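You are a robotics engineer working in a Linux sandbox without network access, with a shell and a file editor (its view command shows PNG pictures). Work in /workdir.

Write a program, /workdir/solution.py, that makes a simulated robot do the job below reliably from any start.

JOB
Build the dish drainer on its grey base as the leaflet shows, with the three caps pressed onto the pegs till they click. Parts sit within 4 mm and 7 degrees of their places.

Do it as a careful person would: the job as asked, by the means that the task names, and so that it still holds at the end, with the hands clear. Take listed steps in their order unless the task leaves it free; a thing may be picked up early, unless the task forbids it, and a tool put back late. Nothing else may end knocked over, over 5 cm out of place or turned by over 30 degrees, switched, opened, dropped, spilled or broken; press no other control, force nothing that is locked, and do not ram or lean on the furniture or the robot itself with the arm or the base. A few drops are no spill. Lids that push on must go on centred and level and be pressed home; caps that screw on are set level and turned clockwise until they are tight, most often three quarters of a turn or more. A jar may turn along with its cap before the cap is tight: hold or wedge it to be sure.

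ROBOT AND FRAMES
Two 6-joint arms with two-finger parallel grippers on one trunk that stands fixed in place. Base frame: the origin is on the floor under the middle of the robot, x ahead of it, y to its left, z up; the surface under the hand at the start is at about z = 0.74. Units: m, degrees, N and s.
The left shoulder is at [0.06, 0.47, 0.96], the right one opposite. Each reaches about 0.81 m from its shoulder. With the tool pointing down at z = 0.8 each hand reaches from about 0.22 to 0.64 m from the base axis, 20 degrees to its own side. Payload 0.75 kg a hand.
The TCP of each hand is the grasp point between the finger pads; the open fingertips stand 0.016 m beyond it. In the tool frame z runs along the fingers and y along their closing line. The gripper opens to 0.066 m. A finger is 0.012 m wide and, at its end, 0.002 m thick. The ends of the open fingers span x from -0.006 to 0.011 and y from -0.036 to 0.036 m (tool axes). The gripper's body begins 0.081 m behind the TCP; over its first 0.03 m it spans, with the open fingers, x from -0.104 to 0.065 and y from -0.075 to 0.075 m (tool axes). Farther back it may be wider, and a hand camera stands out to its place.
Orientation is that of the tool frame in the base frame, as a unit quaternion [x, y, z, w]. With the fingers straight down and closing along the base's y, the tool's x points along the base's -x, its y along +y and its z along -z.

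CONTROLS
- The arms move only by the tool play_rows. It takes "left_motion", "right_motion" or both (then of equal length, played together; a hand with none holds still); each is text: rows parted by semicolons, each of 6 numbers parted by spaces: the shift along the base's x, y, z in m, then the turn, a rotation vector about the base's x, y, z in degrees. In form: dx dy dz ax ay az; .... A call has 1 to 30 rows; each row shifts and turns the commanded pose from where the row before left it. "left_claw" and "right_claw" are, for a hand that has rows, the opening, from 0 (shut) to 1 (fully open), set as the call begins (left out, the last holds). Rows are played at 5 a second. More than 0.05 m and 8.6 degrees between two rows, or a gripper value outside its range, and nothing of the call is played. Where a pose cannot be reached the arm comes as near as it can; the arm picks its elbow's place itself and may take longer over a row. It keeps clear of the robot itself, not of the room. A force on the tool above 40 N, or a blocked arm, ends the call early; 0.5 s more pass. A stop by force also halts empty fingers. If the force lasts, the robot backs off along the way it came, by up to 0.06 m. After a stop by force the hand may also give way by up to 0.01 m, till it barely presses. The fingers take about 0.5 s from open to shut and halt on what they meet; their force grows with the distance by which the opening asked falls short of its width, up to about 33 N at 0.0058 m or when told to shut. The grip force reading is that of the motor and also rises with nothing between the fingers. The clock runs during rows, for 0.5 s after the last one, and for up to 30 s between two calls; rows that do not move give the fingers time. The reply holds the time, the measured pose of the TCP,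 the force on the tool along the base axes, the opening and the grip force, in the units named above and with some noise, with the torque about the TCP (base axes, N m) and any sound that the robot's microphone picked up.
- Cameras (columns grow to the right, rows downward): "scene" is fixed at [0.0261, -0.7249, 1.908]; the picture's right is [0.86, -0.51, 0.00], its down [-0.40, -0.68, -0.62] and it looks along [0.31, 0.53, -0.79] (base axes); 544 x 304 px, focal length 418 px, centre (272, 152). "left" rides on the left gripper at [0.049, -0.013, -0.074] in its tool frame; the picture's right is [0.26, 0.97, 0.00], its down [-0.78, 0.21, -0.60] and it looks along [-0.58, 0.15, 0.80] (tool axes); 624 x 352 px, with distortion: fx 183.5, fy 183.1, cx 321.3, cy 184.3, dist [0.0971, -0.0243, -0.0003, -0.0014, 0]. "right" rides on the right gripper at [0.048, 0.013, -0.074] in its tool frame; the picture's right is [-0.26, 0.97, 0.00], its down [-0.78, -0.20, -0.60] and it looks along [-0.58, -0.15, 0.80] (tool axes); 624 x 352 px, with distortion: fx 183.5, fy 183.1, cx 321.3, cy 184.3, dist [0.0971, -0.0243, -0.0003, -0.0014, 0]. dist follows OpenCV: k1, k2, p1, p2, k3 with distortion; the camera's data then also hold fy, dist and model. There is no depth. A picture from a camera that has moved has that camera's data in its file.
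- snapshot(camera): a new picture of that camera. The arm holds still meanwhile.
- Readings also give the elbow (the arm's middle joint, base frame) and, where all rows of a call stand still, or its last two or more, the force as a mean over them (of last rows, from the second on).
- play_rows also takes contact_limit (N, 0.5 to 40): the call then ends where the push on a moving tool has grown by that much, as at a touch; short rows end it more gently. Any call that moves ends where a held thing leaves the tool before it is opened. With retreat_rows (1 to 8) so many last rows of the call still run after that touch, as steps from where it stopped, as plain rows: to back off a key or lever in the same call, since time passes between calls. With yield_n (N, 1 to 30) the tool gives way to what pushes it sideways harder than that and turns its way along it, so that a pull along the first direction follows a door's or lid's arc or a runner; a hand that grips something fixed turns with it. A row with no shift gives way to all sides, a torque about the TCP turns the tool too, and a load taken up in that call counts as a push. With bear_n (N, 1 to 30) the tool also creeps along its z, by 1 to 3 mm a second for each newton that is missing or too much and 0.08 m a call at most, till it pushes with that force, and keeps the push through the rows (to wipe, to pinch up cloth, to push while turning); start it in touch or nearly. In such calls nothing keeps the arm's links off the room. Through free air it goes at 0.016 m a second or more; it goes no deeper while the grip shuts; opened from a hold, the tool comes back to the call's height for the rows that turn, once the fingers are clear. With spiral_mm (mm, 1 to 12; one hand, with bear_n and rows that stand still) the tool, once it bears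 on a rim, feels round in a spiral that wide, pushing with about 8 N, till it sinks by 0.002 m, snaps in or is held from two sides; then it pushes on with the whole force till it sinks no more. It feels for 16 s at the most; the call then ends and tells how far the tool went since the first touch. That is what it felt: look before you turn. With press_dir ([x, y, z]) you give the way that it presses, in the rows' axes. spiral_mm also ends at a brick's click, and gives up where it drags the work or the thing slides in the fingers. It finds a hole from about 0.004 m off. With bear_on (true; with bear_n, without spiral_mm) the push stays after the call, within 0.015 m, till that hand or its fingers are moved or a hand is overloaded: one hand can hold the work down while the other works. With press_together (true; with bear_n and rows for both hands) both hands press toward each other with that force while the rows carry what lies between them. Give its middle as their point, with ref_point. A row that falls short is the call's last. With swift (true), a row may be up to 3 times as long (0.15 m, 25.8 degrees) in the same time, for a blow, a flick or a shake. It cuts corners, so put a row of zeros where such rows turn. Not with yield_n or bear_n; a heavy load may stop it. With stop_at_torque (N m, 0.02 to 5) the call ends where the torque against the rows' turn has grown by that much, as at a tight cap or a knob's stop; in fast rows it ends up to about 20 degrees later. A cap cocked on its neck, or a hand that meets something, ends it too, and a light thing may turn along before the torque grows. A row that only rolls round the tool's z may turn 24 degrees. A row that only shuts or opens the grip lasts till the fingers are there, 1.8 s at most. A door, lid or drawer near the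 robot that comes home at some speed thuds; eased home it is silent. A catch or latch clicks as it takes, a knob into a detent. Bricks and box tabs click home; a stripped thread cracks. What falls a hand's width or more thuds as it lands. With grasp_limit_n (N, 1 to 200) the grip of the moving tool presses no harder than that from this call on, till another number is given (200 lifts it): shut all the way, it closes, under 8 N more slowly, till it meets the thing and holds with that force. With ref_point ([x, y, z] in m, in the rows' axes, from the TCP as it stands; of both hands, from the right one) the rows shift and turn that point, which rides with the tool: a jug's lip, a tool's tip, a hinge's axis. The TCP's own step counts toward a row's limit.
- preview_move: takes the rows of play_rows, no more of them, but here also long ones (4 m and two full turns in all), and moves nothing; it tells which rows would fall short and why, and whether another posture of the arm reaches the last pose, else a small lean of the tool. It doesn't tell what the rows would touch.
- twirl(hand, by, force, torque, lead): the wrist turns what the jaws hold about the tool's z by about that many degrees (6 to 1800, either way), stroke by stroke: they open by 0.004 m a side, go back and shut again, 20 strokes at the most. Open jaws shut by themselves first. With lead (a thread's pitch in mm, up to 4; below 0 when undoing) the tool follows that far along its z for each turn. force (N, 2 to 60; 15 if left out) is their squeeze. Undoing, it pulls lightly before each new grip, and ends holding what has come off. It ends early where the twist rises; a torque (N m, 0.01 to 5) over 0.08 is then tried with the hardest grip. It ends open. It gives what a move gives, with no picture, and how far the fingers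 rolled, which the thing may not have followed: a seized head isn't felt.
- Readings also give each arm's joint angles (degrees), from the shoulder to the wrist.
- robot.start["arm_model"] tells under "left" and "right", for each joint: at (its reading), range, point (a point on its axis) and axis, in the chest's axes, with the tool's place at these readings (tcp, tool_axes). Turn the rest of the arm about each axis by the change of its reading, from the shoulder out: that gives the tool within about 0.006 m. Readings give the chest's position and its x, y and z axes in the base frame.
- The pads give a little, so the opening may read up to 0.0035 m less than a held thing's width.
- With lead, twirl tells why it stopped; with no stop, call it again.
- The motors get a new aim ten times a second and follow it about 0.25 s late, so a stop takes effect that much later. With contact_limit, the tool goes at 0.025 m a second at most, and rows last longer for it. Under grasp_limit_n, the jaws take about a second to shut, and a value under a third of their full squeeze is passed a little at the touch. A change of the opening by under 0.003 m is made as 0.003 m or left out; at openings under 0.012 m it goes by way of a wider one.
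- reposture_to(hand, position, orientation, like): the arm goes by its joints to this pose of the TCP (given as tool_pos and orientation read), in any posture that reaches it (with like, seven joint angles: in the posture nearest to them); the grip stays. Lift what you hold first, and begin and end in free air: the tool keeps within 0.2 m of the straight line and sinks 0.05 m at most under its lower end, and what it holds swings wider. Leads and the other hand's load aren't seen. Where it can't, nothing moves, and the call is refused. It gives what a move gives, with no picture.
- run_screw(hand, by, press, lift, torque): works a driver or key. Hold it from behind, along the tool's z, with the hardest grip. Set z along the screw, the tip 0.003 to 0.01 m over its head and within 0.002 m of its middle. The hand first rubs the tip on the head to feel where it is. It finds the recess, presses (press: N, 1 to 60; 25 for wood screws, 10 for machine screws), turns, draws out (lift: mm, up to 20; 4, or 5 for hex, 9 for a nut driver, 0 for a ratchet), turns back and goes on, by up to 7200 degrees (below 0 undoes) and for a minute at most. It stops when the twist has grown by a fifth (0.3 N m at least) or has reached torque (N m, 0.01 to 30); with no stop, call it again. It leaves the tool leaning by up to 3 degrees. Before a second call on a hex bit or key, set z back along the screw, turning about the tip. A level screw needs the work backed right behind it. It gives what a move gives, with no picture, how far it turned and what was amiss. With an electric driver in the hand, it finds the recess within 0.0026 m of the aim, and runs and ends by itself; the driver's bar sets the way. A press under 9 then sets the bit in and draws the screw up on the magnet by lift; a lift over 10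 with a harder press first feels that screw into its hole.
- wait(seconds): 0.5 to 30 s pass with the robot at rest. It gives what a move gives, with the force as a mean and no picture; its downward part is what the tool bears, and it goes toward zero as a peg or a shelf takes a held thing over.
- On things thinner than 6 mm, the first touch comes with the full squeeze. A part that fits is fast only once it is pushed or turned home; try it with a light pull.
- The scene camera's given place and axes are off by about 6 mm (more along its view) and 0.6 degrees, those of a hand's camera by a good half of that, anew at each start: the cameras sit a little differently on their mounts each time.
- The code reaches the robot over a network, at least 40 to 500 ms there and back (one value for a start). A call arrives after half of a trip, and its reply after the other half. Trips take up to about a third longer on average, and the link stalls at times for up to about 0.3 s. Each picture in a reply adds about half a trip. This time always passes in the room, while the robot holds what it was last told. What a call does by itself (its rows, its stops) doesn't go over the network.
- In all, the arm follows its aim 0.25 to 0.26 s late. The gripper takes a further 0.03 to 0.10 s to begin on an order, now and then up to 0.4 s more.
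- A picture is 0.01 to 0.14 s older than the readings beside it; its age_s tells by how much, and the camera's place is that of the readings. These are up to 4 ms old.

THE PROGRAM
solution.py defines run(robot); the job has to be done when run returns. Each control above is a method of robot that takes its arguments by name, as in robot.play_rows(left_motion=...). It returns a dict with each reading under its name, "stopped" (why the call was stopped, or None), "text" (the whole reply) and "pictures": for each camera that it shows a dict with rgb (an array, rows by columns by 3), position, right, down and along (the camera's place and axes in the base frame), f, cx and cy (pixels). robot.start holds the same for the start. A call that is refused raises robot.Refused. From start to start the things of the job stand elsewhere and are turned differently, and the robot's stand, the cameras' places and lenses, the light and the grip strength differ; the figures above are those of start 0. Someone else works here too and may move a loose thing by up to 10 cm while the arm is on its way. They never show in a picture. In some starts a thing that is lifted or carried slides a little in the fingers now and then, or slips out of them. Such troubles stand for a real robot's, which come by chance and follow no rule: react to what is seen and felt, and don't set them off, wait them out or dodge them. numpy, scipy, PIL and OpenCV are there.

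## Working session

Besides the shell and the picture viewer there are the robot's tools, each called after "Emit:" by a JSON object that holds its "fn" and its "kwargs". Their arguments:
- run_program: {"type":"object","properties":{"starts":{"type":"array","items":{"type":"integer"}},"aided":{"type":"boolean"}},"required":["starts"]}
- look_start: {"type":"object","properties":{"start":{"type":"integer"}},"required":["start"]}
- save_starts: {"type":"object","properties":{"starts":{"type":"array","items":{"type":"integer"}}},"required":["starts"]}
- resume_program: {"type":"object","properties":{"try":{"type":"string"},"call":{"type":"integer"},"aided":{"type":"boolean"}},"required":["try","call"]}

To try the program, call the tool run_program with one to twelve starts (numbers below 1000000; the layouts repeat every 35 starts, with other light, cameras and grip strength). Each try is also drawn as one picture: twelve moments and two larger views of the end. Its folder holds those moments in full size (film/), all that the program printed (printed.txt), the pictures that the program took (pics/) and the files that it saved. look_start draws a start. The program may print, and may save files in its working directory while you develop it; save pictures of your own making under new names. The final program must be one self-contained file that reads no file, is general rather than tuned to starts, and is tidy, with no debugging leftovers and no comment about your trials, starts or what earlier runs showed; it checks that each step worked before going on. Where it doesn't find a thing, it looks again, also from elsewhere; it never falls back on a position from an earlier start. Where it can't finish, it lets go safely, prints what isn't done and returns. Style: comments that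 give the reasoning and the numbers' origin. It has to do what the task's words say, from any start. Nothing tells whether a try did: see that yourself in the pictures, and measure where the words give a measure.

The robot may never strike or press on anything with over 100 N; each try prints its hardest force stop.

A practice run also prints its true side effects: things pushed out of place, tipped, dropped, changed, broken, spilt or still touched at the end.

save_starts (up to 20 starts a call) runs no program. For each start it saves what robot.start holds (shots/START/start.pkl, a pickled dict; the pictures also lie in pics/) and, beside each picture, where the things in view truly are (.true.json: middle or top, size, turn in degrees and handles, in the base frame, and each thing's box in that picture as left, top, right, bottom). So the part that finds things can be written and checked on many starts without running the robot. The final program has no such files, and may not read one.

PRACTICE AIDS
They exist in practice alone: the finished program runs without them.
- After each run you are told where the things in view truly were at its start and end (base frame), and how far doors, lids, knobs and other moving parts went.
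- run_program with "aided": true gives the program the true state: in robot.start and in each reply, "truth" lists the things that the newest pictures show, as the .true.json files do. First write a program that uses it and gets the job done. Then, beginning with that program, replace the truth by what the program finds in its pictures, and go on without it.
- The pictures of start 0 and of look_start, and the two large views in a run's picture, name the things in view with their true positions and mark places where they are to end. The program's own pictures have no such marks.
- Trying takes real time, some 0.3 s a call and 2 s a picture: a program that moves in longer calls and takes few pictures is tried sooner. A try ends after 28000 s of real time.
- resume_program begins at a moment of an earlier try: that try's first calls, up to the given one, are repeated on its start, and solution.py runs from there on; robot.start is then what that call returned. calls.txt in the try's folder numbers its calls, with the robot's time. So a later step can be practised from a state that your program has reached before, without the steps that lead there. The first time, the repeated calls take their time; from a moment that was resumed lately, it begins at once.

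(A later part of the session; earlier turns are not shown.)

```bash
cd /workdir; sed -n 1,300p runs/049_start176/log.txt | grep -vE "^[0-9]+ (confirm|  think|   holes)" | cut -c1-230 | sed -n 1,215p; ls runs/049_start176 | head -20
```

```text
37 mount 1.00
37 mount 0.80
37 holes [[[0.27, 0.27], [0.27, 0.27], [-0.01, -0.01]], [[0.02, 0.07], [0.02, 0.03], [0.27, -0.09]]]
37 CK survey t None
37  rehearsed 121 166 [-0.098 -0.1 0.] 3.141592653589793
37  rehearsed 123 141 [-0.115 -0.1 0.] 3.141592653589793
37  rehearsed 127 144 [-0.098 -0.1 0.] 0
37  rehearsed 127 136 [-0.098 -0.075 0.] 3.141592653589793
37  rehearsed 128 136 [-0.115 -0.075 0.] 3.141592653589793
37 tray plan 136 [-0.115 -0.075 0.] 3.141592653589793 room 0.060
37 PICK right cup [0.418 -0.119 0.74] reach 0.504 lean 0 q456 -0 62 29
39    see [-1.3 -1.5 0.5] cup [-0. 0.2 0. 0. -0. 0.] 21/0.68 c1.00 tray
44    see [-0.3 0.5 0.4] cup [-0. -0. 0. 0. 0. -0.] 22/0.46 c1.00 tray
44    WIDE [22.35 0.73] [-0.7 0. 0. -0. -0. -0.]
49    see [-0.3 -0.6 -0.2] cup [-0. 0. 0. 0. -0. 0.] 24/0.65 c1.00 tray
54   shut 0.0545 [1.1 -0.3 -0.4 0. 0.1 -0.1]
56    see [-0.1 -0. 0.3] cup [1.1 -0.2 0.4 -0.1 -0.5 0.] 21/0.87 c1.00 tray
56 PLACE right cup [0.539 -0.527 0.74] reach 0.486 lean 0 q456 1 60 53
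60    see [0. -0. 0.] cup [-0. -0.1 0. -0.1 0. 0.] 21/0.77 c1.00 tray
62    see [0. -0. 0.] cup [0. 0. 0. 0. -0. 0.] 21/0.71 c1.00 tray
63   down [1.1 1. -0.1] F [1.7 1.1 2.1]
67    see [-0.8 0.6 0.4] cup [0. 0.5 -0.3 -0.6 0.3 -0.] 22/0.91 c1.00 tray
67   END [0. 0.5 -0.3 -0.6 0.3 -0.]
67 TOW left [-0.115 -0.075 0.] reach 0.515 lean 20 q456 -19 43 51
72    see [0.5 -1.1 -1.9] tray [-0. 0. 0. 0. 0. -0.] 34/0.70 c1.00 tray
77    see [0.2 0.3 0.] tray [0. -0. -0. -0. 0. 0.] 18/0.66 c1.00 tray
82    see [0. 0.3 -0.2] tray [0. -0. -0. -0. 0. 0.] 6/0.92 c1.00 tray
91    see [-0.1 -0.4 0.2] tray [0.1 -2.4 0.1 0. 0. 1.1] 34/0.77 c1.00 tray
99    see [-0.4 -0.2 0.9] tray
99    see [-0. -0.1 0.2] tray
99    see [0.1 -0.1 -0.1] tray
99    see [0.1 -0.1 -0.] tray
99   tray at [0.439 0.01] -179.65215103239933
99 CK bearer t None
99 route bearer 7.8
99 PICK left bearer [0.599 0.519 0.74] reach 0.466 lean 31 q456 -45 42 98
101    see [-0.3 0. -0.4] bearer [0.1 -0.1 -0. -0. 0. -0.] 45/0.74 c1.00 tray ODD hoop rail 3/1.00 c1424/0.21
101    WIDE [45.53 0.88] [0.8 -0.1 -0.1 -0. -0. 0.]
106    see [0.4 0.4 -0.2] bearer [-0.1 -0.1 -0. 0. 0. -0.] 47/0.64 c1.00 tray ODD hoop rail 2/0.15 c456/0.03
106    WIDE [47.8 0.82] [0.4 0.3 -0.1 -0. -0. -0.]
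108    see [0.1 0.1 -0.3] bearer [-0.1 -0.1 -0.1 0. 0. -0.] 43/0.77 c0.99 tray ODD hoop rail 0/0.00 c156/0.00
113   shut 0.0192 [1.1 -0.2 -0.5 -0.2 0.2 0.3]
115    see [0. -0. 0.] bearer [-0.4 0.1 -0.5 -0.1 -0.4 -0.2] 36/0.96 c1.00 tray
115 PLACE left bearer [0.559 0.011 0.746] reach 0.590 lean 32 q456 -31 60 69
119    see [0. -0.1 0.1] bearer [0.1 -0. -0.3 -0. -0.3 0.] 34/0.38 c0.97 tray
119    WIDE [34.17 0.79] [0.7 -0.2 -2.4 0.2 -3. 0.3]
121    see [0.4 0.5 0.] bearer [-0. -0. 0. -0. 0. -0.] 34/0.88 c0.97 tray
127   plunge [-0.4 -0.4 11.4] 0.9 1 [-1.6 0.9 3.1] F [-5. 4.2 2.8] sd [0.4 0.6] 
128   plunge [-0.4 -0.4 11.4] 0.9 1 [-0.1 -0.5 0.1] F [-16.1 10.9 4.4] sd [0.4 0.6] 
129   down [-0.4 -0.1 -0.9] F [4.4 -3.3 -4.]
130    CARRIER tray 8 of 32 -> 26 [1.6 0.2 0.1 0. 0. -1.5]
130    see [0.1 -0.3 0.2] bearer [-0. 0. 0.7 -0. 0.4 -0.1] 29/0.87 c0.96 tray
130   home [1.4 3. -0.8] -0.6
134    see [-0.1 -0.2 0.1] bearer [-2. 0.5 -1.4 0. -0.8 0.5] 43/0.82 c0.99 tray
134   END [-2. 0.5 -1.4 0. -0.8 0.5]
134 CK bearer t None
134 route bearer 0.6
134 PICK left bearer [0.557 0.379 0.74] reach 0.506 lean 0 q456 -0 56 -21
137    see [0.3 -0. -0.1] bearer [-0.1 0. -0. 0. 0. 0.] 46/0.90 c1.00 tray
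140    see [-0.1 -0.2 -0.3] bearer [0. 0. -0. 0. -0. 0.] 42/0.94 c1.00 tray
144    see [-0.1 -0.3 0.6] bearer [0. -0. 0. 0. -0. 0.] 40/0.83 c1.00 tray
146   shut 0.019 [1.8 0.1 0.9 -0.1 0.1 -0.2]
148    see [0.2 -0.1 0.1] bearer [0.4 -0. -0.5 0.2 0.1 -0.1] 34/0.87 c1.00 tray
148 PLACE left bearer [0.318 0.012 0.746] reach 0.527 lean 0 q456 -0 61 30
152    see [-0.1 -0.1 0.] bearer [0. -0. -0. -0. 0. 0.] 31/0.27 c0.97 tray
152    WIDE [33.38 0.82] [-2.7 0.2 -3.2 0.8 3. 0.4]
154    see [0.1 -0.2 0.1] bearer [-0.1 0.1 -0.1 -0. -0.1 0.] 35/0.82 c0.99 tray
154   show [-0.007 0.021 0.] 0.81 0.85
157    see [-0. -0.1 0.1] bearer [-0.1 0. -0. -0. -0.1 -0.] 35/0.82 c0.99 tray
163   plunge [-0. 0.4 11.3] 0.4 1 [-0.6 -1.2 6.] F [0.7 -0.5 2.9] sd [0.3 1.1] 
164   plunge [-0. 0.4 11.3] 0.4 1 [-0.2 -2.1 3.] F [-0.1 -2.1 7.8] sd [0.3 1.1] 
165   down [-0.2 -2.1 2.9] F [2.8 -5.4 7.9]
166   down [-0.2 -2. 2.9] F [-1. 0.7 10.6]
167   down [0.1 -2.1 2.7] F [0.1 -1. 12.7]
168    see [-0. -0.1 -0.1] bearer [-0.5 -0. -0.1 -0. 0.5 0.1] 35/0.72 c0.98 tray
168   home [0. -1.2 2.7] 2.9
172    see [0.1 -0.3 0.2] bearer [-0. 0.3 0.8 0.4 0.3 0.5] 57/0.87 c1.00 tray
172    WIDE [63.75 0.9] [-0.3 0.1 0.7 0.4 0.4 0.1]
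172   END [-0.3 0.4 1.4 0.8 0.7 0.6]
172 CK hoop rail t None
172 route hoop rail 2.1
172 PICK left hoop rail [0.565 0.276 0.74] reach 0.480 lean 12 q456 8 41 -31
174    see [0.4 -0.4 -0.2] hoop rail [-0. -0. 0. -0. 0. -0.] 43/0.99 c1.00 tray
177    see [-0. 0.2 0.] hoop rail [-0. -0. -0. 0. 0. -0.] 43/0.94 c1.00 tray
180    see [-0. 0.1 0.1] hoop rail [-0. -0. -0. -0. 0. -0.] 42/0.93 c1.00 tray
181   shut 0.0217 [1. 0.6 -0.2 -0.1 0.1 0.2]
183    see [0.2 -0.3 0.2] hoop rail [0. 0.1 0.2 0.1 0.1 0.] 39/0.92 c1.00 tray
183 PLACE left hoop rail [0.439 0.011 0.757] reach 0.555 lean 12 q456 11 61 -61
186    see [0.3 0.6 0.8] hoop rail [-0.2 -0. 0. 0.1 0.2 -0.] 41/0.87 c1.00 tray
188    see [0.1 0.3 -0.2] hoop rail [-0.1 -0. 0. 0. 0. -0.] 41/0.88 c1.00 tray
194   plunge [0.8 -0.4 19.6] 0.9 1 [1. -0.5 11.] F [-0.1 -2.2 2.3] sd [0.5 0.5] 
195   plunge [0.8 -0.4 19.6] 0.9 1 [0.5 -0.3 6.5] F [-0.8 1.6 2.2] sd [0.5 0.5] 
196   down [0.2 -0.7 0.7] F [0.5 1.7 3.8]
197    see [-0.2 -0.2 0.1] hoop rail [-0.1 -0.2 0. -0.1 0. -0.1] 34/0.89 c1.00 tray
197   home [0.3 -1.3 0.2] 0.3
201    see [0. -0.3 0.3] hoop rail [-0. 1.2 0.5 0.3 -0.2 -0.] 34/0.99 c1.00 tray
201   END [0. 1.2 0.5 0.3 -0.2 -0.]
201 CK hoop rail t None
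201 route hoop rail 0.5
201 PICK left hoop rail [0.504 0.225 0.74] reach 0.472 lean 12 q456 10 41 -40
205    see [0.6 -0.4 -0.2] hoop rail [0.1 -0. -0. -0. -0. -0.] 44/0.97 c1.00 tray
210    see [-0.7 0.2 0.1] hoop rail [-0. 0.1 -0. 0. 0. 0.] 44/0.60 c1.00 tray
210    WIDE [43.91 0.93] [-0.6 0.5 -0. -0. 0. -0.2]
213    see [0.4 0.2 -0.] hoop rail [0. -0.1 0. -0. 0. -0.] 45/0.89 c1.00 tray ODD bearer 3/0.00 c256/0.31
214   shut 0.0217 [-0.2 -0.1 -0.8 -0.1 0. 0.2]
216    CARRIER tray 17 of 36 -> 22 [-0.8 2.6 0. -0. 0. 0.8]
216    see [-0.1 -0.3 0.2] hoop rail [-0.1 0. 0.2 0.1 0.1 -0.] 44/0.76 c1.00 tray
216 PLACE left hoop rail [0.439 0.086 0.757] reach 0.511 lean 12 q456 12 51 -55
219    see [0.1 0.3 -0.1] hoop rail [-0. -0. 0.1 -0. -0. -0.] 44/0.69 c1.00 tray
221    CARRIER tray 3 of 41 -> 31 [-1. -1.3 -0. -0. -0. -0.1]
221    see [0. 0.3 -0.3] hoop rail [-0. -0. 0. -0. 0. -0.] 44/0.77 c1.00 tray
224   plunge [0. 0.2 16.7] 0.8 0 [-1.5 -0.5 10.] F [-0.8 1.4 1.6] sd [0.5 0.5] 
225   plunge [0. 0.2 16.7] 0.8 0 [-1.5 -1.6 6.] F [-0.6 -1. 2.9] sd [0.5 0.5] 
226   down [-1.3 -2. 0.9] F [-6.3 6.7 3.4]
227   down [-1.1 -2.2 0.8] F [-8.8 6.5 5.9]
228   down [-1. -2.6 0.5] F [-1. -0.4 11.8]
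229    CARRIER tray 22 of 52 -> 39 [0.7 0.8 0.1 -0.1 -0. -0.1]
229    see [-0. -0.2 0.1] hoop rail [-0.1 0. 0.1 -0. 0.1 -0.] 36/0.88 c1.00 tray
229   home [-0.4 -1.6 0.1] 0.4
233    see [0.4 -0.7 0.4] hoop rail [0.6 1.3 0.5 0.5 -0.1 0.1] 35/0.99 c1.00 tray
233   END [0.6 1.3 0.5 0.5 -0.1 0.1]
233 CK peg rail t None
233 route peg rail 12.9
233 PICK left peg rail [0.56 0.323 0.74] reach 0.521 lean 0 q456 0 59 -16
237    see [0.1 0.3 -0.1] peg rail [-0. -0. -0. -0. -0. -0.] 40/0.83 c0.98 tray
242    see [-0.2 0.2 -0.1] peg rail [-0. 0. -0. -0. 0. -0.] 41/0.92 c0.98 tray
245    see [-0. 0.1 0.1] peg rail [-0. -0. 0. -0. -0. -0.] 42/0.88 c0.99 tray
246   shut 0.0215 [1.2 0.6 0.5 0. 0. -0.2]
248    see [0. -0. -0.] peg rail [0.1 0.2 0.1 0.1 0.6 0.4] 42/0.70 c0.98 tray
248    WIDE [45.15 0.87] [-0.5 0.2 0.6 0.9 0.6 0.2]
248 PLACE left peg rail [0.559 0.393 0.74] reach 0.502 lean 2 q456 2 55 -100
250    see [-0. -0. 0.] peg rail [0.1 -0.1 -0.1 -0.1 0. -0.1] 44/0.75 c0.98 tray
250    WIDE [45.6 0.86] [0.8 0.5 -0.8 0.5 -1.4 -0.5]
252    see [-0. 0. 0.] peg rail [-0. -0. 0. -0. 0. -0.] 45/0.75 c0.97 tray
253   down [-0.2 -1.1 0.3] F [0.9 -1.8 2.7]
257    see [-0. 0.3 0.2] peg rail [-0.4 0. 0.3 -0. -0.2 0.2] 45/1.00 c0.98 tray
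257   END [-0.4 0. 0.3 -0. -0.2 0.2]
257 PICK left peg rail [0.559 0.393 0.74] reach 0.502 lean 31 q456 -36 61 116
260    see [0. 0.4 0.1] peg rail [0.3 0.1 -0. -0. -0. -0.1] 41/0.60 c0.98 tray
262    see [0.1 0.6 -0.2] peg rail [-0. 0. -0. 0. -0. -0.] 37/0.59 c0.96 tray
266    see [0.1 -0.2 -0.] peg rail [-0.1 0. 0. 0. -0. 0.] 35/0.55 c0.94 tray
267   shut 0.0217 [-0.1 0.5 0.7 0.3 0. 0.]
269    see [-0. 0. 0.] peg rail [-0. -0. 0.4 0.1 -0.1 -0.1] 23/0.97 c0.96 tray
269 PLACE left peg rail [0.44 -0.066 0.757] reach 0.592 lean 31 q456 31 66 -75
273    see [-0.2 0.3 0.8] peg rail [0.3 0.1 -0.4 0.1 -0.3 0.] 21/0.99 c1.00 tray
275    see [0. 0.8 0.] peg rail [0.2 0. -0. 0.1 -0. -0.] 25/0.99 c1.00 tray
287   plunge [0.6 -0.7 17.8] 1.1 3 [0.1 1.1 11.1] F [-1.3 4.7 1.7] sd [0.7 0.4] 
288   plunge [0.6 -0.7 17.8] 1.1 3 [0.2 0.9 7.8] F [-4.5 10.1 3.3] sd [0.7 0.4] 
289   down [-0.4 0.6 0.6] F [-5.5 11.8 3.2]
290    see [0. -0.4 0.3] peg rail [0.3 -0. -0. 0.1 -0. -0.] 24/0.98 c1.00 tray
290   home [-0.7 0.7 -0.1] 0.0
294    see [-0.2 0.1 0.5] peg rail [0.4 0.2 -0.5 0.3 -0. 0.2] 31/0.99 c1.00 tray
294   END [0.4 0.2 -0.5 0.3 -0. 0.2]
294 CK hoop t None
294 route hoop 14.6
294 PICK right hoop [0.565 -0.212 0.745] reach 0.512 lean 41 q456 -48 57 54
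300    see [-0.7 -0.8 0.] hoop [-0. 0. -0. 0. -0. 0.1] 25/0.89 c0.96 tray
302    see [-0.5 0.4 -0.3] hoop [0. -0. -0. 0. 0. -0.] 25/0.83 c0.95 tray
306    see [-0.1 -0.8 0.1] hoop [-0. 0. 0. -0. -0. -0.] 27/0.83 c0.93 tray
311   shut 0.0105 [0.1 -0.5 -0.4 -0.1 0.2 0.1]
313    see [-0.2 -0.1 -0.1] hoop [-0.1 -0.2 0.2 -0.1 0.1 -0.1] 13/0.73 c1.00 tray
313    WIDE [13.99 1.] [-1.4 0.6 0.4 0.7 0.3 0.2]
313 PLACE right hoop [0.535 0.047 0.768] reach 0.573 lean 42 q456 9 35 -58
316    see [0.8 -0.3 -0.7] hoop [0.3 1. -0. 0.7 -0.2 -0.1] 20/0.83 c1.00 tray
318    see [0. 0. 0.] hoop [0.2 0. -0. 0. -0.1 0.] 24/0.82 c1.00 tray
318   show [-0.057 0.041 0.03] 0.85 0.81
321    see [-0.6 -0.4 -0.3] hoop [0.1 0.1 0. 0. -0. -0.] 19/0.82 c1.00 tray
327   plunge [-0.9 -0.5 18.1] 1.0 1 [1.8 -0.7 17.1] F [-4.2 -3.7 3.9] sd [0.6 0.9 0.4 0.9] 
330    see [0.1 0. 0.] hoop [0.2 -0.1 0.2 -0.1 0. -0.2] 20/0.65 c1.00 tray
330    WIDE [20.99 0.84] [1.1 2.6 -0.1 1.8 -0.5 0.7]
332    see [0. 0. 0.] hoop [-0.4 0.2 0.1 0.1 0.1 -0.1] 24/0.80 c1.00 tray
332   show [-0.057 0.041 0.03] 0.98 0.89
335    see [-0.6 -0.1 -0.2] hoop [-0. 0. 0. 0. 0. 0.] 21/0.76 c1.00 tray
339    see [0.4 0.6 -0.] tray ODD peg 5/0.02 c1120/0.05
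339   EXAMINE hoop 6.6 [-0.4 0.2 -0.1 -5.2 2.6 -0.1] was [0.2 -1. -0.4 -2.7 -0.3 1.5]
339 PLACE right hoop [0.536 0.048 0.768] reach 0.560 lean 47 q456 8 25 -57
343    see [0.4 -0.1 -0.3] hoop [-0.1 0.9 0.1 0.5 0.2 0.2] 21/0.59 c1.00 tray ODD tray 6/0.59 c1900/0.14
343 TROUBLE the tray is not where it was 
343 CK trouble t None
344 SEARCH close ('tray', array([0.44, 0.01, 0.74]))
352    see [0.4 0.2 0.5] tray
352    see [0. 0. -0.] tray
352    see [0. 0. -0.1] tray
352    see [-0. -0.1 0.] tray
352 CK search t None
354    see [0.2 0.5 -0.] tray ODD peg 5/0.00 c248/0.00
354   EXAMINE hoop 7.1 [-0.7 0.1 0.9 -1.5 -0.2 0.1] was [-0.4 -0.1 0.2 -0.9 0.4 0.1]
354 PLACE right hoop [0.488 0.048 0.768] reach 0.525 lean 48 q456 -2 16 -45
358    see [0.3 0.5 0.1] hoop [0.1 0.4 0.1 0.2 0. 0.1] 22/0.60 c1.00 tray
360    see [0. 0. 0.] hoop [0.1 0. -0. 0. -0. -0.] 26/0.62 c1.00 tray
360   show [-0.012 0.038 0.01] 0.87 1.03
363    see [-0.5 -0.3 0.1] hoop [-0. 0. 0. 0. -0. -0.] 20/0.52 c1.00 tray
calls.txt
ck0037.pkl
ck0099.pkl
ck0134.pkl
ck0172.pkl
ck0201.pkl
ck0233.pkl
ck0294.pkl
ck0343.pkl
ck0352.pkl
ck0381.pkl
ck0390.pkl
ck0398.pkl
ck0406.pkl
ck0418.pkl
ck0424.pkl
ck0433.pkl
ck0454.pkl
ck0463.pkl
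ck0604.pkl
```

```bash
cd /workdir; ls runs/049_start176 | grep -v pkl | tr '\n' ' ' | cut -c1-1500; cat tmp/mont.py; cat dev/harness.py
```

```text
calls.txt film film.png log.txt pics printed.txt solution.py v0039.jpg v0044.jpg v0049.jpg v0056.jpg v0060.jpg v0062.jpg v0067.jpg v0072.jpg v0077.jpg v0082.jpg v0091.jpg v0093.jpg v0095.jpg v0097.jpg v0099.jpg v0101.jpg v0106.jpg v0108.jpg v0115.jpg v0119.jpg v0121.jpg v0130.jpg v0134.jpg v0137.jpg v0140.jpg v0144.jpg v0148.jpg v0152.jpg v0154.jpg v0157.jpg v0168.jpg v0172.jpg v0174.jpg v0177.jpg v0180.jpg v0183.jpg v0186.jpg v0188.jpg v0197.jpg v0201.jpg v0205.jpg v0210.jpg v0213.jpg v0216.jpg v0219.jpg v0221.jpg v0229.jpg v0233.jpg v0237.jpg v0242.jpg v0245.jpg v0248.jpg v0250.jpg v0252.jpg v0257.jpg v0260.jpg v0262.jpg v0266.jpg v0269.jpg v0273.jpg v0275.jpg v0290.jpg v0294.jpg v0300.jpg v0302.jpg v0306.jpg v0313.jpg v0316.jpg v0318.jpg v0321.jpg v0330.jpg v0332.jpg v0335.jpg v0339.jpg v0343.jpg v0346.jpg v0348.jpg v0350.jpg v0352.jpg v0354.jpg v0358.jpg v0360.jpg v0363.jpg v0365.jpg v0368.jpg v0372.jpg v0376.jpg v0378.jpg v0381.jpg v0384.jpg v0386.jpg v0388.jpg v0390.jpg v0392.jpg v0394.jpg v0396.jpg v0398.jpg v0400.jpg v0402.jpg v0404.jpg v0406.jpg v0408.jpg v0410.jpg v0412.jpg v0414.jpg v0416.jpg v0418.jpg v0420.jpg v0424.jpg v0427.jpg v0429.jpg v0431.jpg v0433.jpg v0435.jpg v0439.jpg v0441.jpg v0443.jpg v0446.jpg v0450.jpg v0454.jpg v0457.jpg v0459.jpg v0461.jpg v0463.jpg v0465.jpg v0469.jpg v0471.jpg v0473.jpg v0476.jpg v0491.jpg v0493.jpg v0496.jpg v0505.jpg v0507.jpg v0519.jpg v0523.jpg v0525.jpg v0528.jpg v0540.jpg v0542.jpg v0548.jpg v0550.jpg v0559.jpg v0563.jpg
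import cv2,glob,sys,numpy as np
run=sys.argv[1]; ns=[int(a) for a in sys.argv[2:]]
fs=sorted(glob.glob(f'/workdir/runs/{run}/v*.jpg'))
pick=[min(fs,key=lambda f:abs(int(f[-8:-4])-n)) for n in ns]; print([f[-8:-4] for f in pick])
ims=[cv2.resize(cv2.imread(f),(624,352),interpolation=cv2.INTER_AREA) for f in pick]
if len(ims)%2: ims.append(ims[0]*0)
cv2.imwrite('/workdir/tmp/m.jpg',np.vstack([np.hstack(ims[i:i+2]) for i in range(0,len(ims),2)]))


# ---- development harness ----
import pickle, os, time, io, traceback
np.set_printoptions(suppress=True, linewidth=200, precision=3)
U = np.r_[[1000] * 3, [1 / DEG] * 3]
LOG, DEV = [], dict(robot=None, files=False)
def log(*a):
    r = DEV['robot']; LOG.append(('%d ' % r.n if r else '') + ' '.join(' '.join(str(v).split()) if isinstance(v, np.ndarray) else str(v) for v in a).replace('[ ', '[').replace(' ]', ']'))
    if DEV['files']: open('log.txt', 'a').write(LOG[-1] + '\n')
class Rec:
    def __init__(s, robot, n=0):
        s.r, s.start, s.Refused, s.n, s.log, s.truth, s.last = robot, robot.start, robot.Refused, n, [], [], {}
    def __getattr__(s, name):
        def call(**kw):
            r = getattr(s.r, name)(**kw); s.n += 1; s.last = r
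            if r.get('truth') and name == 'snapshot': s.truth = r['truth']
            s.log.append((s.n, name, kw, {k: v for k, v in r.items() if k != 'pictures'}))
            more = [l for l in r['text'].split('\n') if not l.startswith(('left_', 'right_', 'chest', 't:')) and 'joints allow' not in l]
            if more and name != 'snapshot': log('  !!', ' | '.join(more)[:300])
            return r
        return call
def shared():
    d = {k: v for k, v in globals().items() if isinstance(v, type) and v.__module__ == Job.__module__}
    d.update({'S' + k: v for k, v in SHAPES.items()}); d.update({'K' + k: v for k, v in KINDS.items()}); d.update({'F' + str(k): v for k, v in FALLEN.items()}); d['robot'] = DEV['robot']
    return d
def dumps(job):
    ids = {id(v): k for k, v in shared().items()}; f = io.BytesIO(); p = pickle.Pickler(f); p.persistent_id = lambda o: ids.get(id(o))
    job.scene.outlines = []; p.dump(job); return f.getvalue()
def loads(b):
    u = pickle.Unpickler(io.BytesIO(b)); u.persistent_load = shared().__getitem__; return u.load()
def upgrade(job):
    for ss in (*job.scene.seats.values(), *job.scene.slots.values()):
        for s in ss: s.__dict__.setdefault('clicked', s.body is not None)
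    for a in job.arms.values(): a.__dict__.setdefault('whites', []); a.__dict__.setdefault('failed', []); a.__dict__.setdefault('hold', None)
    job.__dict__.setdefault('gripped', next((b.T for b in job.load.values() if b is not None), np.eye(4))); job.scene.__dict__.setdefault('margin', 0.0015); job.__dict__.setdefault('sweeps', 1); job.__dict__.setdefault('tray_set', True)
    for b in job.scene.index: b.__dict__.setdefault('doubts', 0); b.__dict__.setdefault('handling', KINDS.get(b.kind)); b.__dict__.setdefault('quality', 2.0)
    job.scene.__dict__.setdefault('scenery', [])
    for b in job.scene.scenery: b.__dict__.setdefault('handling', None)
    job.scene.__dict__.setdefault('reachable', (AREA.xy[..., 0] > job.scene.edge) & (FROM_SHOULDERS.min(0) < 0.8))
def checkpoint(job, name):
    job.mark = name
    if DEV['files']:
        open('ck%04d.pkl' % DEV['robot'].n, 'wb').write(dumps(job)); pickle.dump(DEV['robot'].log, open('log.pkl', 'wb'))
    log('CK', name, 't', DEV['robot'].last.get('t'))
def describe(arm, T):
    q = inverse(arm.name, T) / DEG
    return 'reach %.3f lean %.0f q456 %.0f %.0f %.0f' % (np.linalg.norm(wrist_of(arm.name, T)), np.arccos(np.clip(-T[2, 2], -1, 1)) / DEG, *q[3:])
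def relative_spread(w, arm, body, spot):
    pts = [(-.038, 0, 0), (.038, 0, 0)] if body.kind == 'hoop' else [(0, 0, 0)]
    def f(): w.pose_hands(); return (apply(body.world(), pts) - apply(spot.goal(), pts))[:, :2].ravel()
    saved, f0 = w.save(), f(); nodes = [body, arm.slack, arm.offsets, arm.base, w.tray] + [s.body for s in spot.supports if s.body]; J = np.zeros((len(f0), len(w.P)))
    for n in nodes:
        for i in range(6):
            T = n.T; n.T = n.moved(T, np.eye(6)[i] * 1e-5); J[:, w.block(n).start + i] = (f() - f0) * 1e5; n.T = T
    w.pose_hands(); return (np.sqrt(np.diag(J @ w.P @ J.T)) * 1000).round(1)
def DRAW(o, k=2):
    im = cv2.resize(o.picture.rgb.astype(np.uint8)[..., ::-1], None, fx=k, fy=k, interpolation=cv2.INTER_CUBIC)
    for uv, e, st in zip(o.uv, o.residual(), o.strength):
        cv2.circle(im, tuple(np.rint(((uv + .5) * k - .5) * 16).astype(int)), 10, (255, 0, 255) if st < .15 else (0, 255, 0) if abs(e) < .9 else (0, 0, 255), -1, cv2.LINE_AA, 4)
    return im
MIDDLE = dict(tray=10, bearer=13, hoop=49, peg=55, cap=9, cup=44.5, holder=12); MIDDLE['hoop rail'] = 14; MIDDLE['peg rail'] = 21.5
def versus(b):
    X = b.world(); c = apply(X, (0, 0, MIDDLE[b.kind] * MM)); ts = [t for t in DEV['robot'].truth if TKIND.get(t['name'], t['name']) == b.kind]
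    if not ts: return ''
    t = min(ts, key=lambda t: np.linalg.norm(c - t['centre'])); d = (c - t['centre']) * 1000
    return ' T(%.0f %.0f %.0f y%.1f t%.0f)' % (*d, wrap(yaw_of(X) / DEG - t['yaw'], 90) * (b.kind not in ('peg', 'cap', 'cup')), np.arccos(np.clip(X[2, 2], -1, 1)) / DEG - t['tilt'])
def note_view(job, arm, picture, saved, fits, colours, odd, needed):
    w = job.scene
    if DEV['files']: cv2.imwrite('v%04d.jpg' % getattr(picture, 'n', DEV['robot'].n), DRAW(w.outlines[0]) if w.outlines else picture.rgb[..., ::-1].astype(np.uint8), [1, 85])
    after, T1 = w.save(), arm.camera.world(); w.restore(saved); T0 = arm.camera.world(); w.restore(after); needed = [b for b in needed if b in saved[0]]
    log('   see', (untwist(inv(T0) @ T1) * U).round(1)[:3], *['%s %s %d/%.2f c%.2f' % (b.kind, ' '.join(str((untwist(inv(saved[0][b][0]) @ b.T) * U).round(1)).split()), *fits.get(b, (0, 0)), colours.get(b, (0, 0))[1]) + versus(b) for b in needed], 'tray' + versus(w.tray),
        *['ODD %s %d/%.2f c%d/%.2f' % (b.kind, *fits[b], *colours[b]) for b in odd])
TKIND = {'drainer base': 'tray', 'notched bearer': 'bearer', 'plate hoop': 'hoop', 'glass peg': 'peg', 'cutlery cup': 'cup', 'peg cap': 'cap', 'hoop holder': 'holder'}
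def judge(truth):
    B = [(k, flat(*t['centre'][:2], (t['yaw'] + (90 if k in ('bearer', 'hoop') else 0)) * DEG, t['centre'][2] - MIDDLE.get(k, 0) * MM)) for t in truth for k in [TKIND.get(t['name'], t['name'])]]
    tray = [T for k, T in B if k == 'tray']
    if not tray: return 'no truth'
    res = []
    for turn in (0, np.pi):
        out = []
        for k, T in B:
            if k in KINDS:
                e = min(((untwist(inv(tray[0] @ flat(0, 0, turn) @ S) @ T)[:3] * 1000) for S in dict(STEPS)[k]), key=np.linalg.norm); out.append((k, np.linalg.norm(e)))
        res.append(out)
    out = min(res, key=lambda o: sum(min(e, 20) for _, e in o))
    return 'JUDGE %s ' % ('ok' if max(e for _, e in out) < 3.5 else 'BAD') + ' '.join('%s%s%.1f' % (k[0], k[-1], e) for k, e in out)
def dev_run(robot):
    t = time.process_time(); DEV['files'] = True; pickle.dump(robot.start, open('start.pkl', 'wb'))
    r = DEV['robot'] = Rec(robot); resume = robot.start.get('t', 0) > 0
    try:
        if resume:
            f = open('/workdir/dev/resume.txt').read().strip(); r.n = int(f[-8:-4]); job = loads(open('/workdir/runs/' + f, 'rb').read()); upgrade(job); job.resume()
        else: Job(r).run()
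    except Exception:
        log(traceback.format_exc()); print(traceback.format_exc()[-300:])
    pickle.dump(r.log, open('log.pkl', 'wb')); r.snapshot(camera='scene')
    log(judge(r.truth), 'calls', r.n, 't', r.log[-2][3].get('t'), 'cpu %.0f' % (time.process_time() - t)); print(LOG[-1])

def yaw_of(T): return np.arctan2(T[1, 0], T[0, 0])
```

```bash
cd /workdir; python3 tmp/mont.py 049_start176 316 321 330 339 343 381 
```

```text
['0316', '0321', '0330', '0339', '0343', '0381']
```

View /workdir/tmp/m.jpg

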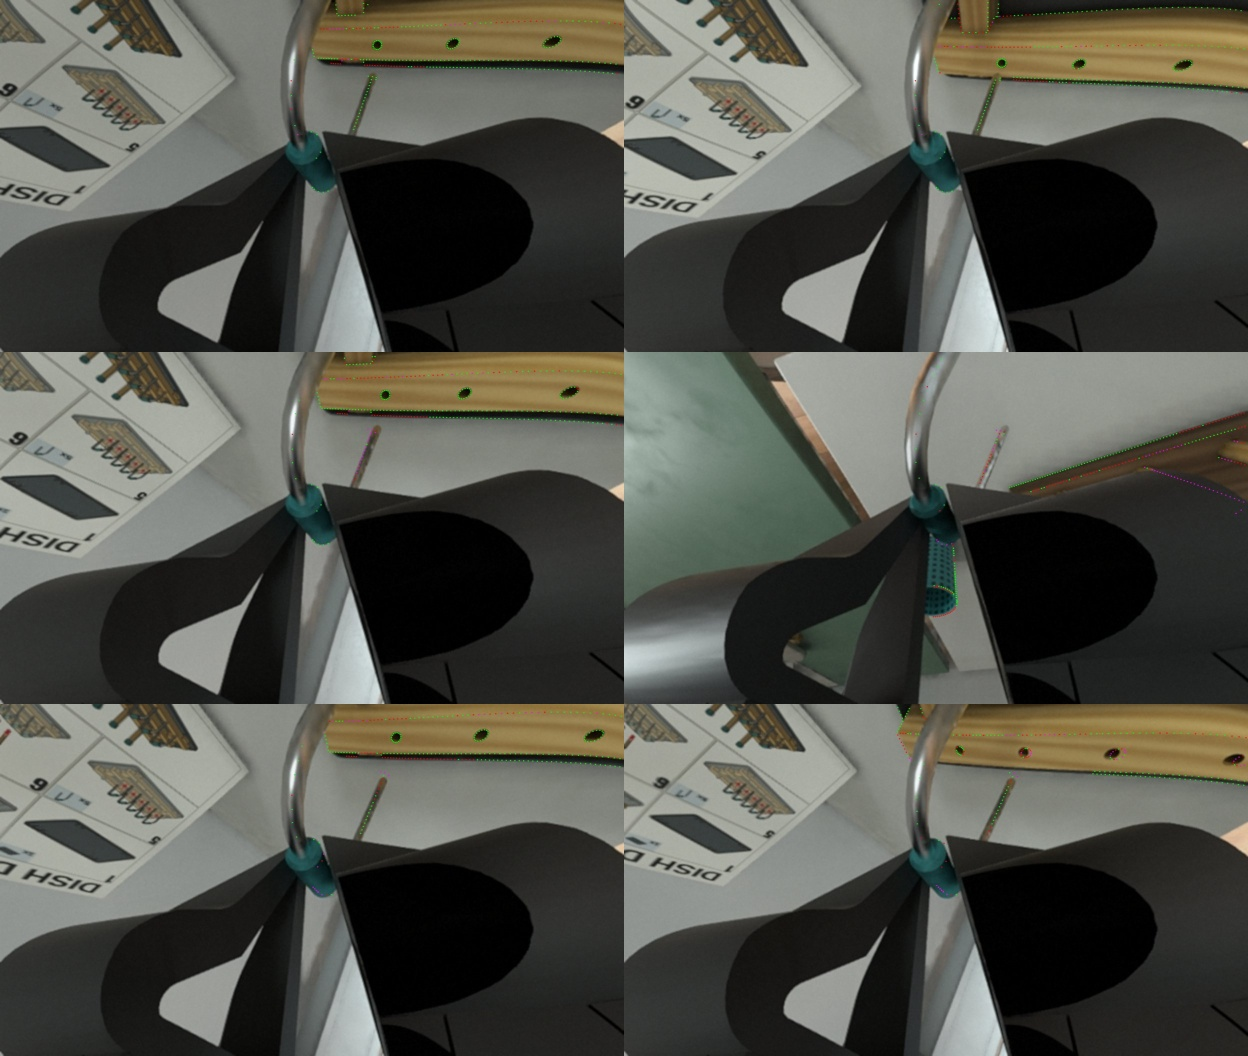

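```bash
cd /workdir; grep -nE "tray plan|route|PICK|PLACE|TROUBLE|EXAMINE|END|SEARCH|found|TOW|righting" runs/049_start177/log.txt | cut -c1-130 | awk -F: '$1>300 && $1<560'; echo; sed -n 440,526p runs/049_start177/log.txt | grep -v "  holes" | cut -c1-200
```

```text
301:431   END [-0. 0.9 0.9 -1.2 -0. -0.2]
303:431 route hoop 0.2
304:431 PICK right hoop [0.504 -0.382 0.745] reach 0.425 lean 10 q456 -3 44 13
310:452 PLACE right hoop [0.336 -0.132 0.768] reach 0.428 lean 10 q456 -10 53 64
326:485   END [-0. -1.1 0.6 1.2 0.1 0.1]
328:485 route hoop 0.2
329:485 PICK right hoop [0.503 -0.338 0.745] reach 0.435 lean 10 q456 -4 46 19
335:500 PLACE right hoop [0.339 -0.084 0.768] reach 0.469 lean 10 q456 -10 58 66
346:519   END [0.1 0.1 0.7 0.1 0.1 -0.3]
348:519 route peg 7.1
349:519 PICK right peg [0.41 -0.273 0.745] reach 0.384 lean 35 q456 -47 51 124
356:532 PLACE right peg [0.461 0.053 0.768] reach 0.547 lean 35 q456 6 33 -9
370:578   EXAMINE peg 15.1 [-1.1 -0.3 2. 0.3 0.2 -0.1] was [-1.4 -0.2 0.8 0.2 0.1 -0.1]
371:578 PLACE right peg [0.461 0.054 0.768] reach 0.545 lean 35 q456 6 33 -9
382:599   END [-0.3 -0.3 0.4 -0. -0.1 -0.]
384:599 route peg 3.5
385:599 PICK right peg [0.41 -0.339 0.745] reach 0.345 lean 28 q456 -44 41 114
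392:612 PLACE right peg [0.458 -0.006 0.768] reach 0.516 lean 29 q456 -6 35 13
418:652   END [-0.2 -0.1 0.4 -0.1 -0.1 -0.]
420:652 route peg 1.7
421:652 PICK right peg [0.411 -0.405 0.745] reach 0.341 lean 20 q456 -31 41 105
428:669 PLACE right peg [0.454 -0.066 0.768] reach 0.503 lean 20 q456 -3 43 6
439:688   END [0.3 -0.2 -0.2 0.2 0.1 0.]
441:688 route cap 8.8
442:688 PICK right cap [0.57 -0.095 0.74] reach 0.545 lean 28 q456 -19 37 38
448:707 PLACE right cap [0.461 0.054 0.866] reach 0.574 lean 28 q456 3 53 -6
461:727   END [0.1 -0.1 1. -0. 0. 0.]
463:727 route cap 6.5
464:727 PICK right cap [0.294 -0.295 0.74] reach 0.310 lean 20 q456 30 39 -137
471:742 PLACE right cap [0.457 -0.006 0.866] reach 0.561 lean 18 q456 -3 61 10
488:765 TROUBLE the cap is not where it was 
490:765 SEARCH close ('cap', array([0.457, -0.006,  0.866]))
522:773   found cap [0.398 -0.088 0.758] False up 0.06
523:773 righting cap 300 0 369 449
524:773 righting cap 300 0 369 449
526:773 TROUBLE operands could not be broadcast together with shapes (2,11) (2,18)  Traceback (most recent call last):
534:    _, body, legs = next_route(self.scene, to_do[0])
536:  File "solution.py", line 2111, in next_route
550:773 righting cap 300 0 369 449
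551:773 righting cap 300 0 369 449
553:773 TROUBLE operands could not be broadcast together with shapes (2,11) (2,18)  Traceback (most recent call last):

688 CK cap t None
688 route cap 8.8
688 PICK right cap [0.57 -0.095 0.74] reach 0.545 lean 28 q456 -19 37 38
692    see [-0.2 -0.3 -0.2] cap [-0. -0. 0. -0. 0. -0.] 15/1.00 c1.00 tray
697    see [-0.2 0.2 0.] cap [-0. 0. 0. -0. 0. 0.] 16/1.00 c1.00 tray
702    see [-0.1 -0. 0.2] cap [-0. -0. 0. 0. -0. 0.] 17/1.00 c1.00 tray
705   shut 0.014 [0.5 0. 0.1 0. 0.2 -0.3]
707    see [-0. -0. -0.] cap [0.6 0.2 0.4 0.1 -0.4 0.] 7/0.53 c1.00 tray
707 PLACE right cap [0.461 0.054 0.866] reach 0.574 lean 28 q456 3 53 -6
710    see [0.1 0.4 0.2] cap [0.1 0. 0. 0. -0.1 -0.] 7/0.62 c1.00 tray
712    see [-0.1 0.4 -0.3] cap [-0.1 -0.1 0.1 -0.1 -0. -0.1] 7/0.92 c1.00 tray
715   plunge [-0. -0.5 11.9] 0.5 0 [-1.5 -0.1 3.7] F [-3.4 -3.6 2.2] sd [0.5 0.5] 
716   press 4 [2.2 0.8 2.3] F [1.5 2.4 7.] 
717   press 7 [0.6 0.8 2.] F [6.2 7.1 2.8] 
718   press 10 [0.2 -0.1 2.] F [7.4 10. 3.6] 
719   press 13 [0.4 -0.6 1.8] F [9.9 10.9 6.4] 
720   press 16 [0.7 2.3 1.6] F [-5.2 -7. 11.7] 
721   press 19 [-1.5 -0.5 1.7] F [7.5 7.8 8.5] 
722   !! heard: snap
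722   press 22 [1.2 1.8 0.7] F [-5.4 -7.9 14.7] heard: snap
727    see [0.1 -0.1 0.] cap [0.1 -0.1 1. -0. -0. 0.] 15/1.00 c1.00 tray
727   END [0.1 -0.1 1. -0. 0. 0.]
727 CK cap t None
727 route cap 6.5
727 PICK right cap [0.294 -0.295 0.74] reach 0.310 lean 20 q456 30 39 -137
730    see [-0.5 -0.1 0.2] cap [-0. -0. -0. -0. 0. -0.] 14/0.93 c1.00 tray
733    see [-0.5 0.1 0.1] cap [-0. -0. -0. 0. -0. 0.] 15/1.00 c1.00 tray
735    see [-0.1 -0. 0.1] cap [0. -0. -0. 0. -0. 0.] 16/1.00 c1.00 tray
740   shut 0.014 [0.9 -2.2 -0.6 0.3 0.2 0.1]
742    see [-0. -0. -0.1] cap [-0.3 0.2 0.3 0.1 0.2 0.] 7/0.20 c0.99 tray
742    WIDE [7.39 0.75] [-1.1 1.1 0.5 1.7 1.6 -0.]
742 PLACE right cap [0.457 -0.006 0.866] reach 0.561 lean 18 q456 -3 61 10
745    see [-0.1 0.1 -0.2] cap [0. -0. 0. -0.2 -0. 0.] 6/0.00 c1.00 tray
745    WIDE [7.45 0.7] [1.1 -0.1 -1.8 1.3 -0.9 -0.5]
747    see [0.2 0.6 -0.1] cap [0. 0. -0. 0.1 -0. -0.] 7/0.60 c1.00 tray
747   show [-0.018 0.013 0.] 0.46 0.69
749    see [-0.1 -0.2 0.1] cap [0. 0. -0. 0.1 -0.1 -0.] 7/0.67 c1.00 tray
749   show [0.022 0. 0.] 0.46 0.60
752    see [0.1 0.1 -0.2] cap [-0.2 -0.1 0. -0.7 0.8 0.3] 7/1.00 c1.00 tray
755   plunge [-0.1 -0.6 12.8] 0.6 0 [-1. -1. 5.3] F [-2.1 -3.3 2.1] sd [0.4 0.4] 
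756   press 4 [0.1 0.3 2.2] F [-3.9 -4.9 4.4] 
757   press 7 [0.2 0.3 2.2] F [4.7 5.6 1.3] 
758   press 10 [0.5 0.7 2.2] F [9.5 10.9 3.7] 
759   press 13 [-0.2 -0.5 2.3] F [0.4 1.1 3.8] 
760   !! heard: snap
760   press 16 [1. -0.9 0.5] F [-5. -5.4 12.3] heard: snap
763   !! heard: thud
765    see [0. 0.2 0.] cap [0. 0. 0. 0. 0. 0.] 12/0.00 c0.00 tray ODD cap 12/0.00 c588/0.00
765 TROUBLE the cap is not where it was 
765 CK trouble t None
765 SEARCH close ('cap', array([0.457, -0.006,  0.866]))
773    see [0.3 0.6 -0.2] tray ODD peg 11/0.03 c420/0.38
773    see [-0.2 -0.1 0.1] tray
773    see [-0.1 0. -0.] tray ODD peg 11/0.03 c720/0.47
773    see [-0.1 -0.1 0.] tray ODD peg 14/0.00 c408/0.27
773 CK search t None
773 clues [(0.65, [0.395, -0.096, 0.766]), (0.01, [0.353, -0.026, 0.86])]
773 confirm cap [0.457 -0.006  0.869]: 37 0.00 colour 0.00
773 confirm cap [0.397 -0.097  0.746]: 24 0.46 colour 0.86
773 confirm cap [0.395 -0.095  0.766]: 27 0.58 colour 0.85
773 confirm cap [0.398 -0.097  0.75]: 25 0.50 colour 0.88
773 confirm cap [0.398 -0.097  0.767]: 26 0.40 colour 0.90
773 confirm cap [0.389 -0.097  0.758]: 36 0.48 colour 0.87
773 confirm cap [0.392 -0.103  0.758]: 41 0.50 colour 0.88
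773 confirm cap [0.397 -0.105  0.759]: 37 0.59 colour 0.86
773 confirm cap [0.404 -0.102  0.758]: 38 0.36 colour 0.91
773 confirm cap [0.406 -0.097  0.758]: 37 0.51 colour 0.92
773 confirm cap [0.404 -0.09   0.758]: 38 0.41 colour 0.90
773 confirm cap [0.398 -0.088  0.758]: 35 0.70 colour 0.87
773 confirm cap [0.391 -0.09   0.757]: 37 0.47 colour 0.84
773   found cap [0.398 -0.088 0.758] False up 0.06
773 righting cap 300 0 369 449
773 righting cap 300 0 369 449
773 CK cap t None
773 TROUBLE operands could not be broadcast together with shapes (2,11) (2,18)  Traceback (most recent call last):
```

```bash
cd /workdir; grep -nE "tray plan|route|PICK|PLACE|TROUBLE|EXAMINE|END|SEARCH|found|TOW|righting" runs/049_start178/log.txt | cut -c1-130 | sed -n '1,2p;45,110p'
```

```text
58:37 tray plan 54 [-0. 0. 0.] 3.141592653589793 room 0.023
60:37 route bearer 7.8
304:473 route peg 7.0
305:473 PICK right peg [0.448 -0.272 0.745] reach 0.413 lean 35 q456 -46 53 120
311:488 PLACE right peg [0.438 0.068 0.768] reach 0.544 lean 35 q456 2 32 -3
324:514   EXAMINE peg -5.2 [-0.3 -0. 0. 0.1 -21.1 -0.] was [-1.3 -0.1 -0. -0.3 6.4 0.2]
325:514 TROUBLE no room to set the peg as it is held 
328:517   EXAMINE peg -4.2 [-0. -0. -0.1 -0. -3. 0.] was [-0. -0. 0. -0. -0. 0.]
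329:517 PLACE right peg [0.431 -0.052 0.768] reach 0.526 lean 11 q456 -2 57 9
332:521 TROUBLE the peg rail is not where it was 
334:522 SEARCH close ('peg rail', array([0.432, -0.028,  0.757]))
346:530 SEARCH close ('peg rail', array([0.502, -0.027,  0.856]))
362:538 SEARCH wide ('peg rail', array([0.539, -0.043,  0.862]))
419:550 SEARCH close ('peg rail', array([0.316, -0.411,  0.748]))
447:558   found peg rail [0.314 -0.412 0.75] False up -0.01
450:560   EXAMINE peg -4.9 [-0.4 -0. -0.1 0. -18.2 -0.] was [0. 0. -0. -0. 0. 0.]
451:560 PLACE right peg [0.446 -0.273 0.745] reach 0.457 lean 7 q456 -4 61 -29
453:562 TROUBLE the peg is not where it was 
457:565   EXAMINE peg -2.8 [0. 0. 0. -0. -21. 0.] was [-0. 0. -0. -0. -0. -0.]
458:565 PLACE right peg [0.446 -0.273 0.745] reach 0.485 lean 28 q456 -23 75 -43
460:567 TROUBLE the peg is not where it was 
464:570   EXAMINE peg -1.9 [0. 0. 0. 0. -3. 0.] was [-0. -0. 0. 0. 0. 0.]
465:570 PLACE right peg [0.446 -0.273 0.745] reach 0.496 lean 31 q456 23 80 39
468:572 TROUBLE the peg is not where it was 
472:575   EXAMINE peg -1.4 [-0.2 0. -0.1 -0. 5.9 -0.] was [-0. -0. -0. -0. 0. -0.]
473:575 PLACE right peg [0.446 -0.273 0.745] reach 0.396 lean 25 q456 -37 41 -84
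475:577 TROUBLE the peg is not where it was 
479:580   EXAMINE peg -1.8 [-0.1 0. -0.1 -0. -0. -0.] was [-0. 0. -0. -0. -0. -0.]
480:580 PLACE right peg [0.446 -0.273 0.745] reach 0.519 lean 25 q456 -1 87 -2
483:582 TROUBLE the peg is not where it was 
487:585   EXAMINE peg -0.9 [-0.1 0. -0.1 -0. -0.1 -0.] was [-0. 0. -0. -0. -0. -0.]
488:585 PLACE right peg [0.446 -0.273 0.745] reach 0.439 lean 26 q456 -30 58 -63
490:587 TROUBLE the peg is not where it was 
494:590   EXAMINE peg -1.6 [0.3 -0. 0.1 0. 0.1 0.] was [-0. 0. -0. -0. -0. -0.]
495:590 PLACE right peg [0.446 -0.273 0.745] reach 0.508 lean 25 q456 -11 83 -24
498:592 TROUBLE the peg is not where it was 
502:595   EXAMINE peg -1.8 [0.1 -0. 0.1 0. 0. 0.] was [-0. 0. -0. -0. -0. -0.]
503:595 PLACE right peg [0.446 -0.273 0.745] reach 0.511 lean 25 q456 10 84 20
506:597 TROUBLE the peg is not where it was 
510:600   EXAMINE peg -1.5 [0.3 -0. 0.1 0. 0.2 0.] was [-0. 0. -0. -0. -0. -0.]
511:600 PLACE right peg [0.446 -0.273 0.745] reach 0.362 lean 25 q456 -36 24 -115
514:602 TROUBLE the peg is not where it was 
518:605   EXAMINE peg -1.7 [-0.2 0. -0.1 -0. -0.1 -0.] was [-0. 0. -0. -0. -0. -0.]
519:605 PLACE right peg [0.308 -0.235 0.74] reach 0.427 lean 25 q456 -1 73 -1
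521:608 TROUBLE the peg is not where it was 
525:611   EXAMINE peg -1.1 [-0.4 0. -0.2 -0. -0.1 -0.] was [-0. 0. -0. -0. -0. -0.]
526:611 PLACE right peg [0.308 -0.275 0.74] reach 0.358 lean 25 q456 -24 58 -38
529:613 TROUBLE the peg is not where it was 
533:616   EXAMINE peg -1.8 [0.2 -0. 0.1 0. 0.1 0.] was [1.4 0.6 7.5 3.6 21.3 1.7]
534:616 PLACE right peg [0.328 -0.235 0.74] reach 0.410 lean 25 q456 20 65 35
537:618 TROUBLE the peg is not where it was 
541:621   EXAMINE peg -2.2 [0.1 -0. 0.1 0. 0. 0.] was [-0. 0. -0. -0. -0. -0.]
542:621 PLACE right peg [0.308 -0.355 0.74] reach 0.358 lean 25 q456 -2 65 -3
544:624 TROUBLE the peg is not where it was 
548:627   EXAMINE peg -1.5 [-0.1 0. -0. 0. -0.1 0.] was [-0. 0. -0. -0. -0. -0.]
549:627 PLACE right peg [0.248 -0.335 0.74] reach 0.303 lean 25 q456 -14 57 -19
551:629 TROUBLE the peg is not where it was 
555:632   EXAMINE peg -1.5 [0. 0. 0. -0. 0.1 -0.] was [-0. 0. -0. 0. -0. 0.]
556:632 PLACE right peg [0.288 -0.355 0.74] reach 0.311 lean 25 q456 21 55 28
558:634 TROUBLE the peg is not where it was 
562:637   EXAMINE peg -1.3 [-0.3 0. -0.1 -0. -0.2 -0.] was [-0. 0. -0. 0. 0. 0.]
563:637 PLACE right peg [0.388 -0.455 0.74] reach 0.406 lean 25 q456 -10 69 -16
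565:640 TROUBLE the peg is not where it was 
569:643   EXAMINE peg -1.6 [0.2 -0. 0.1 0. 0.1 0.] was [-0. 0. -0. -0. -0. -0.]
570:643 PLACE right peg [0.348 -0.215 0.74] reach 0.368 lean 25 q456 -37 44 -68
573:646 TROUBLE the peg is not where it was 
577:649   EXAMINE peg -1.1 [-0.5 0. -0.2 -0. -0.1 -0.] was [-0. 0. -0. 0. -0. 0.]
578:649 PLACE right peg [0.248 -0.275 0.74] reach 0.347 lean 25 q456 11 62 16
```

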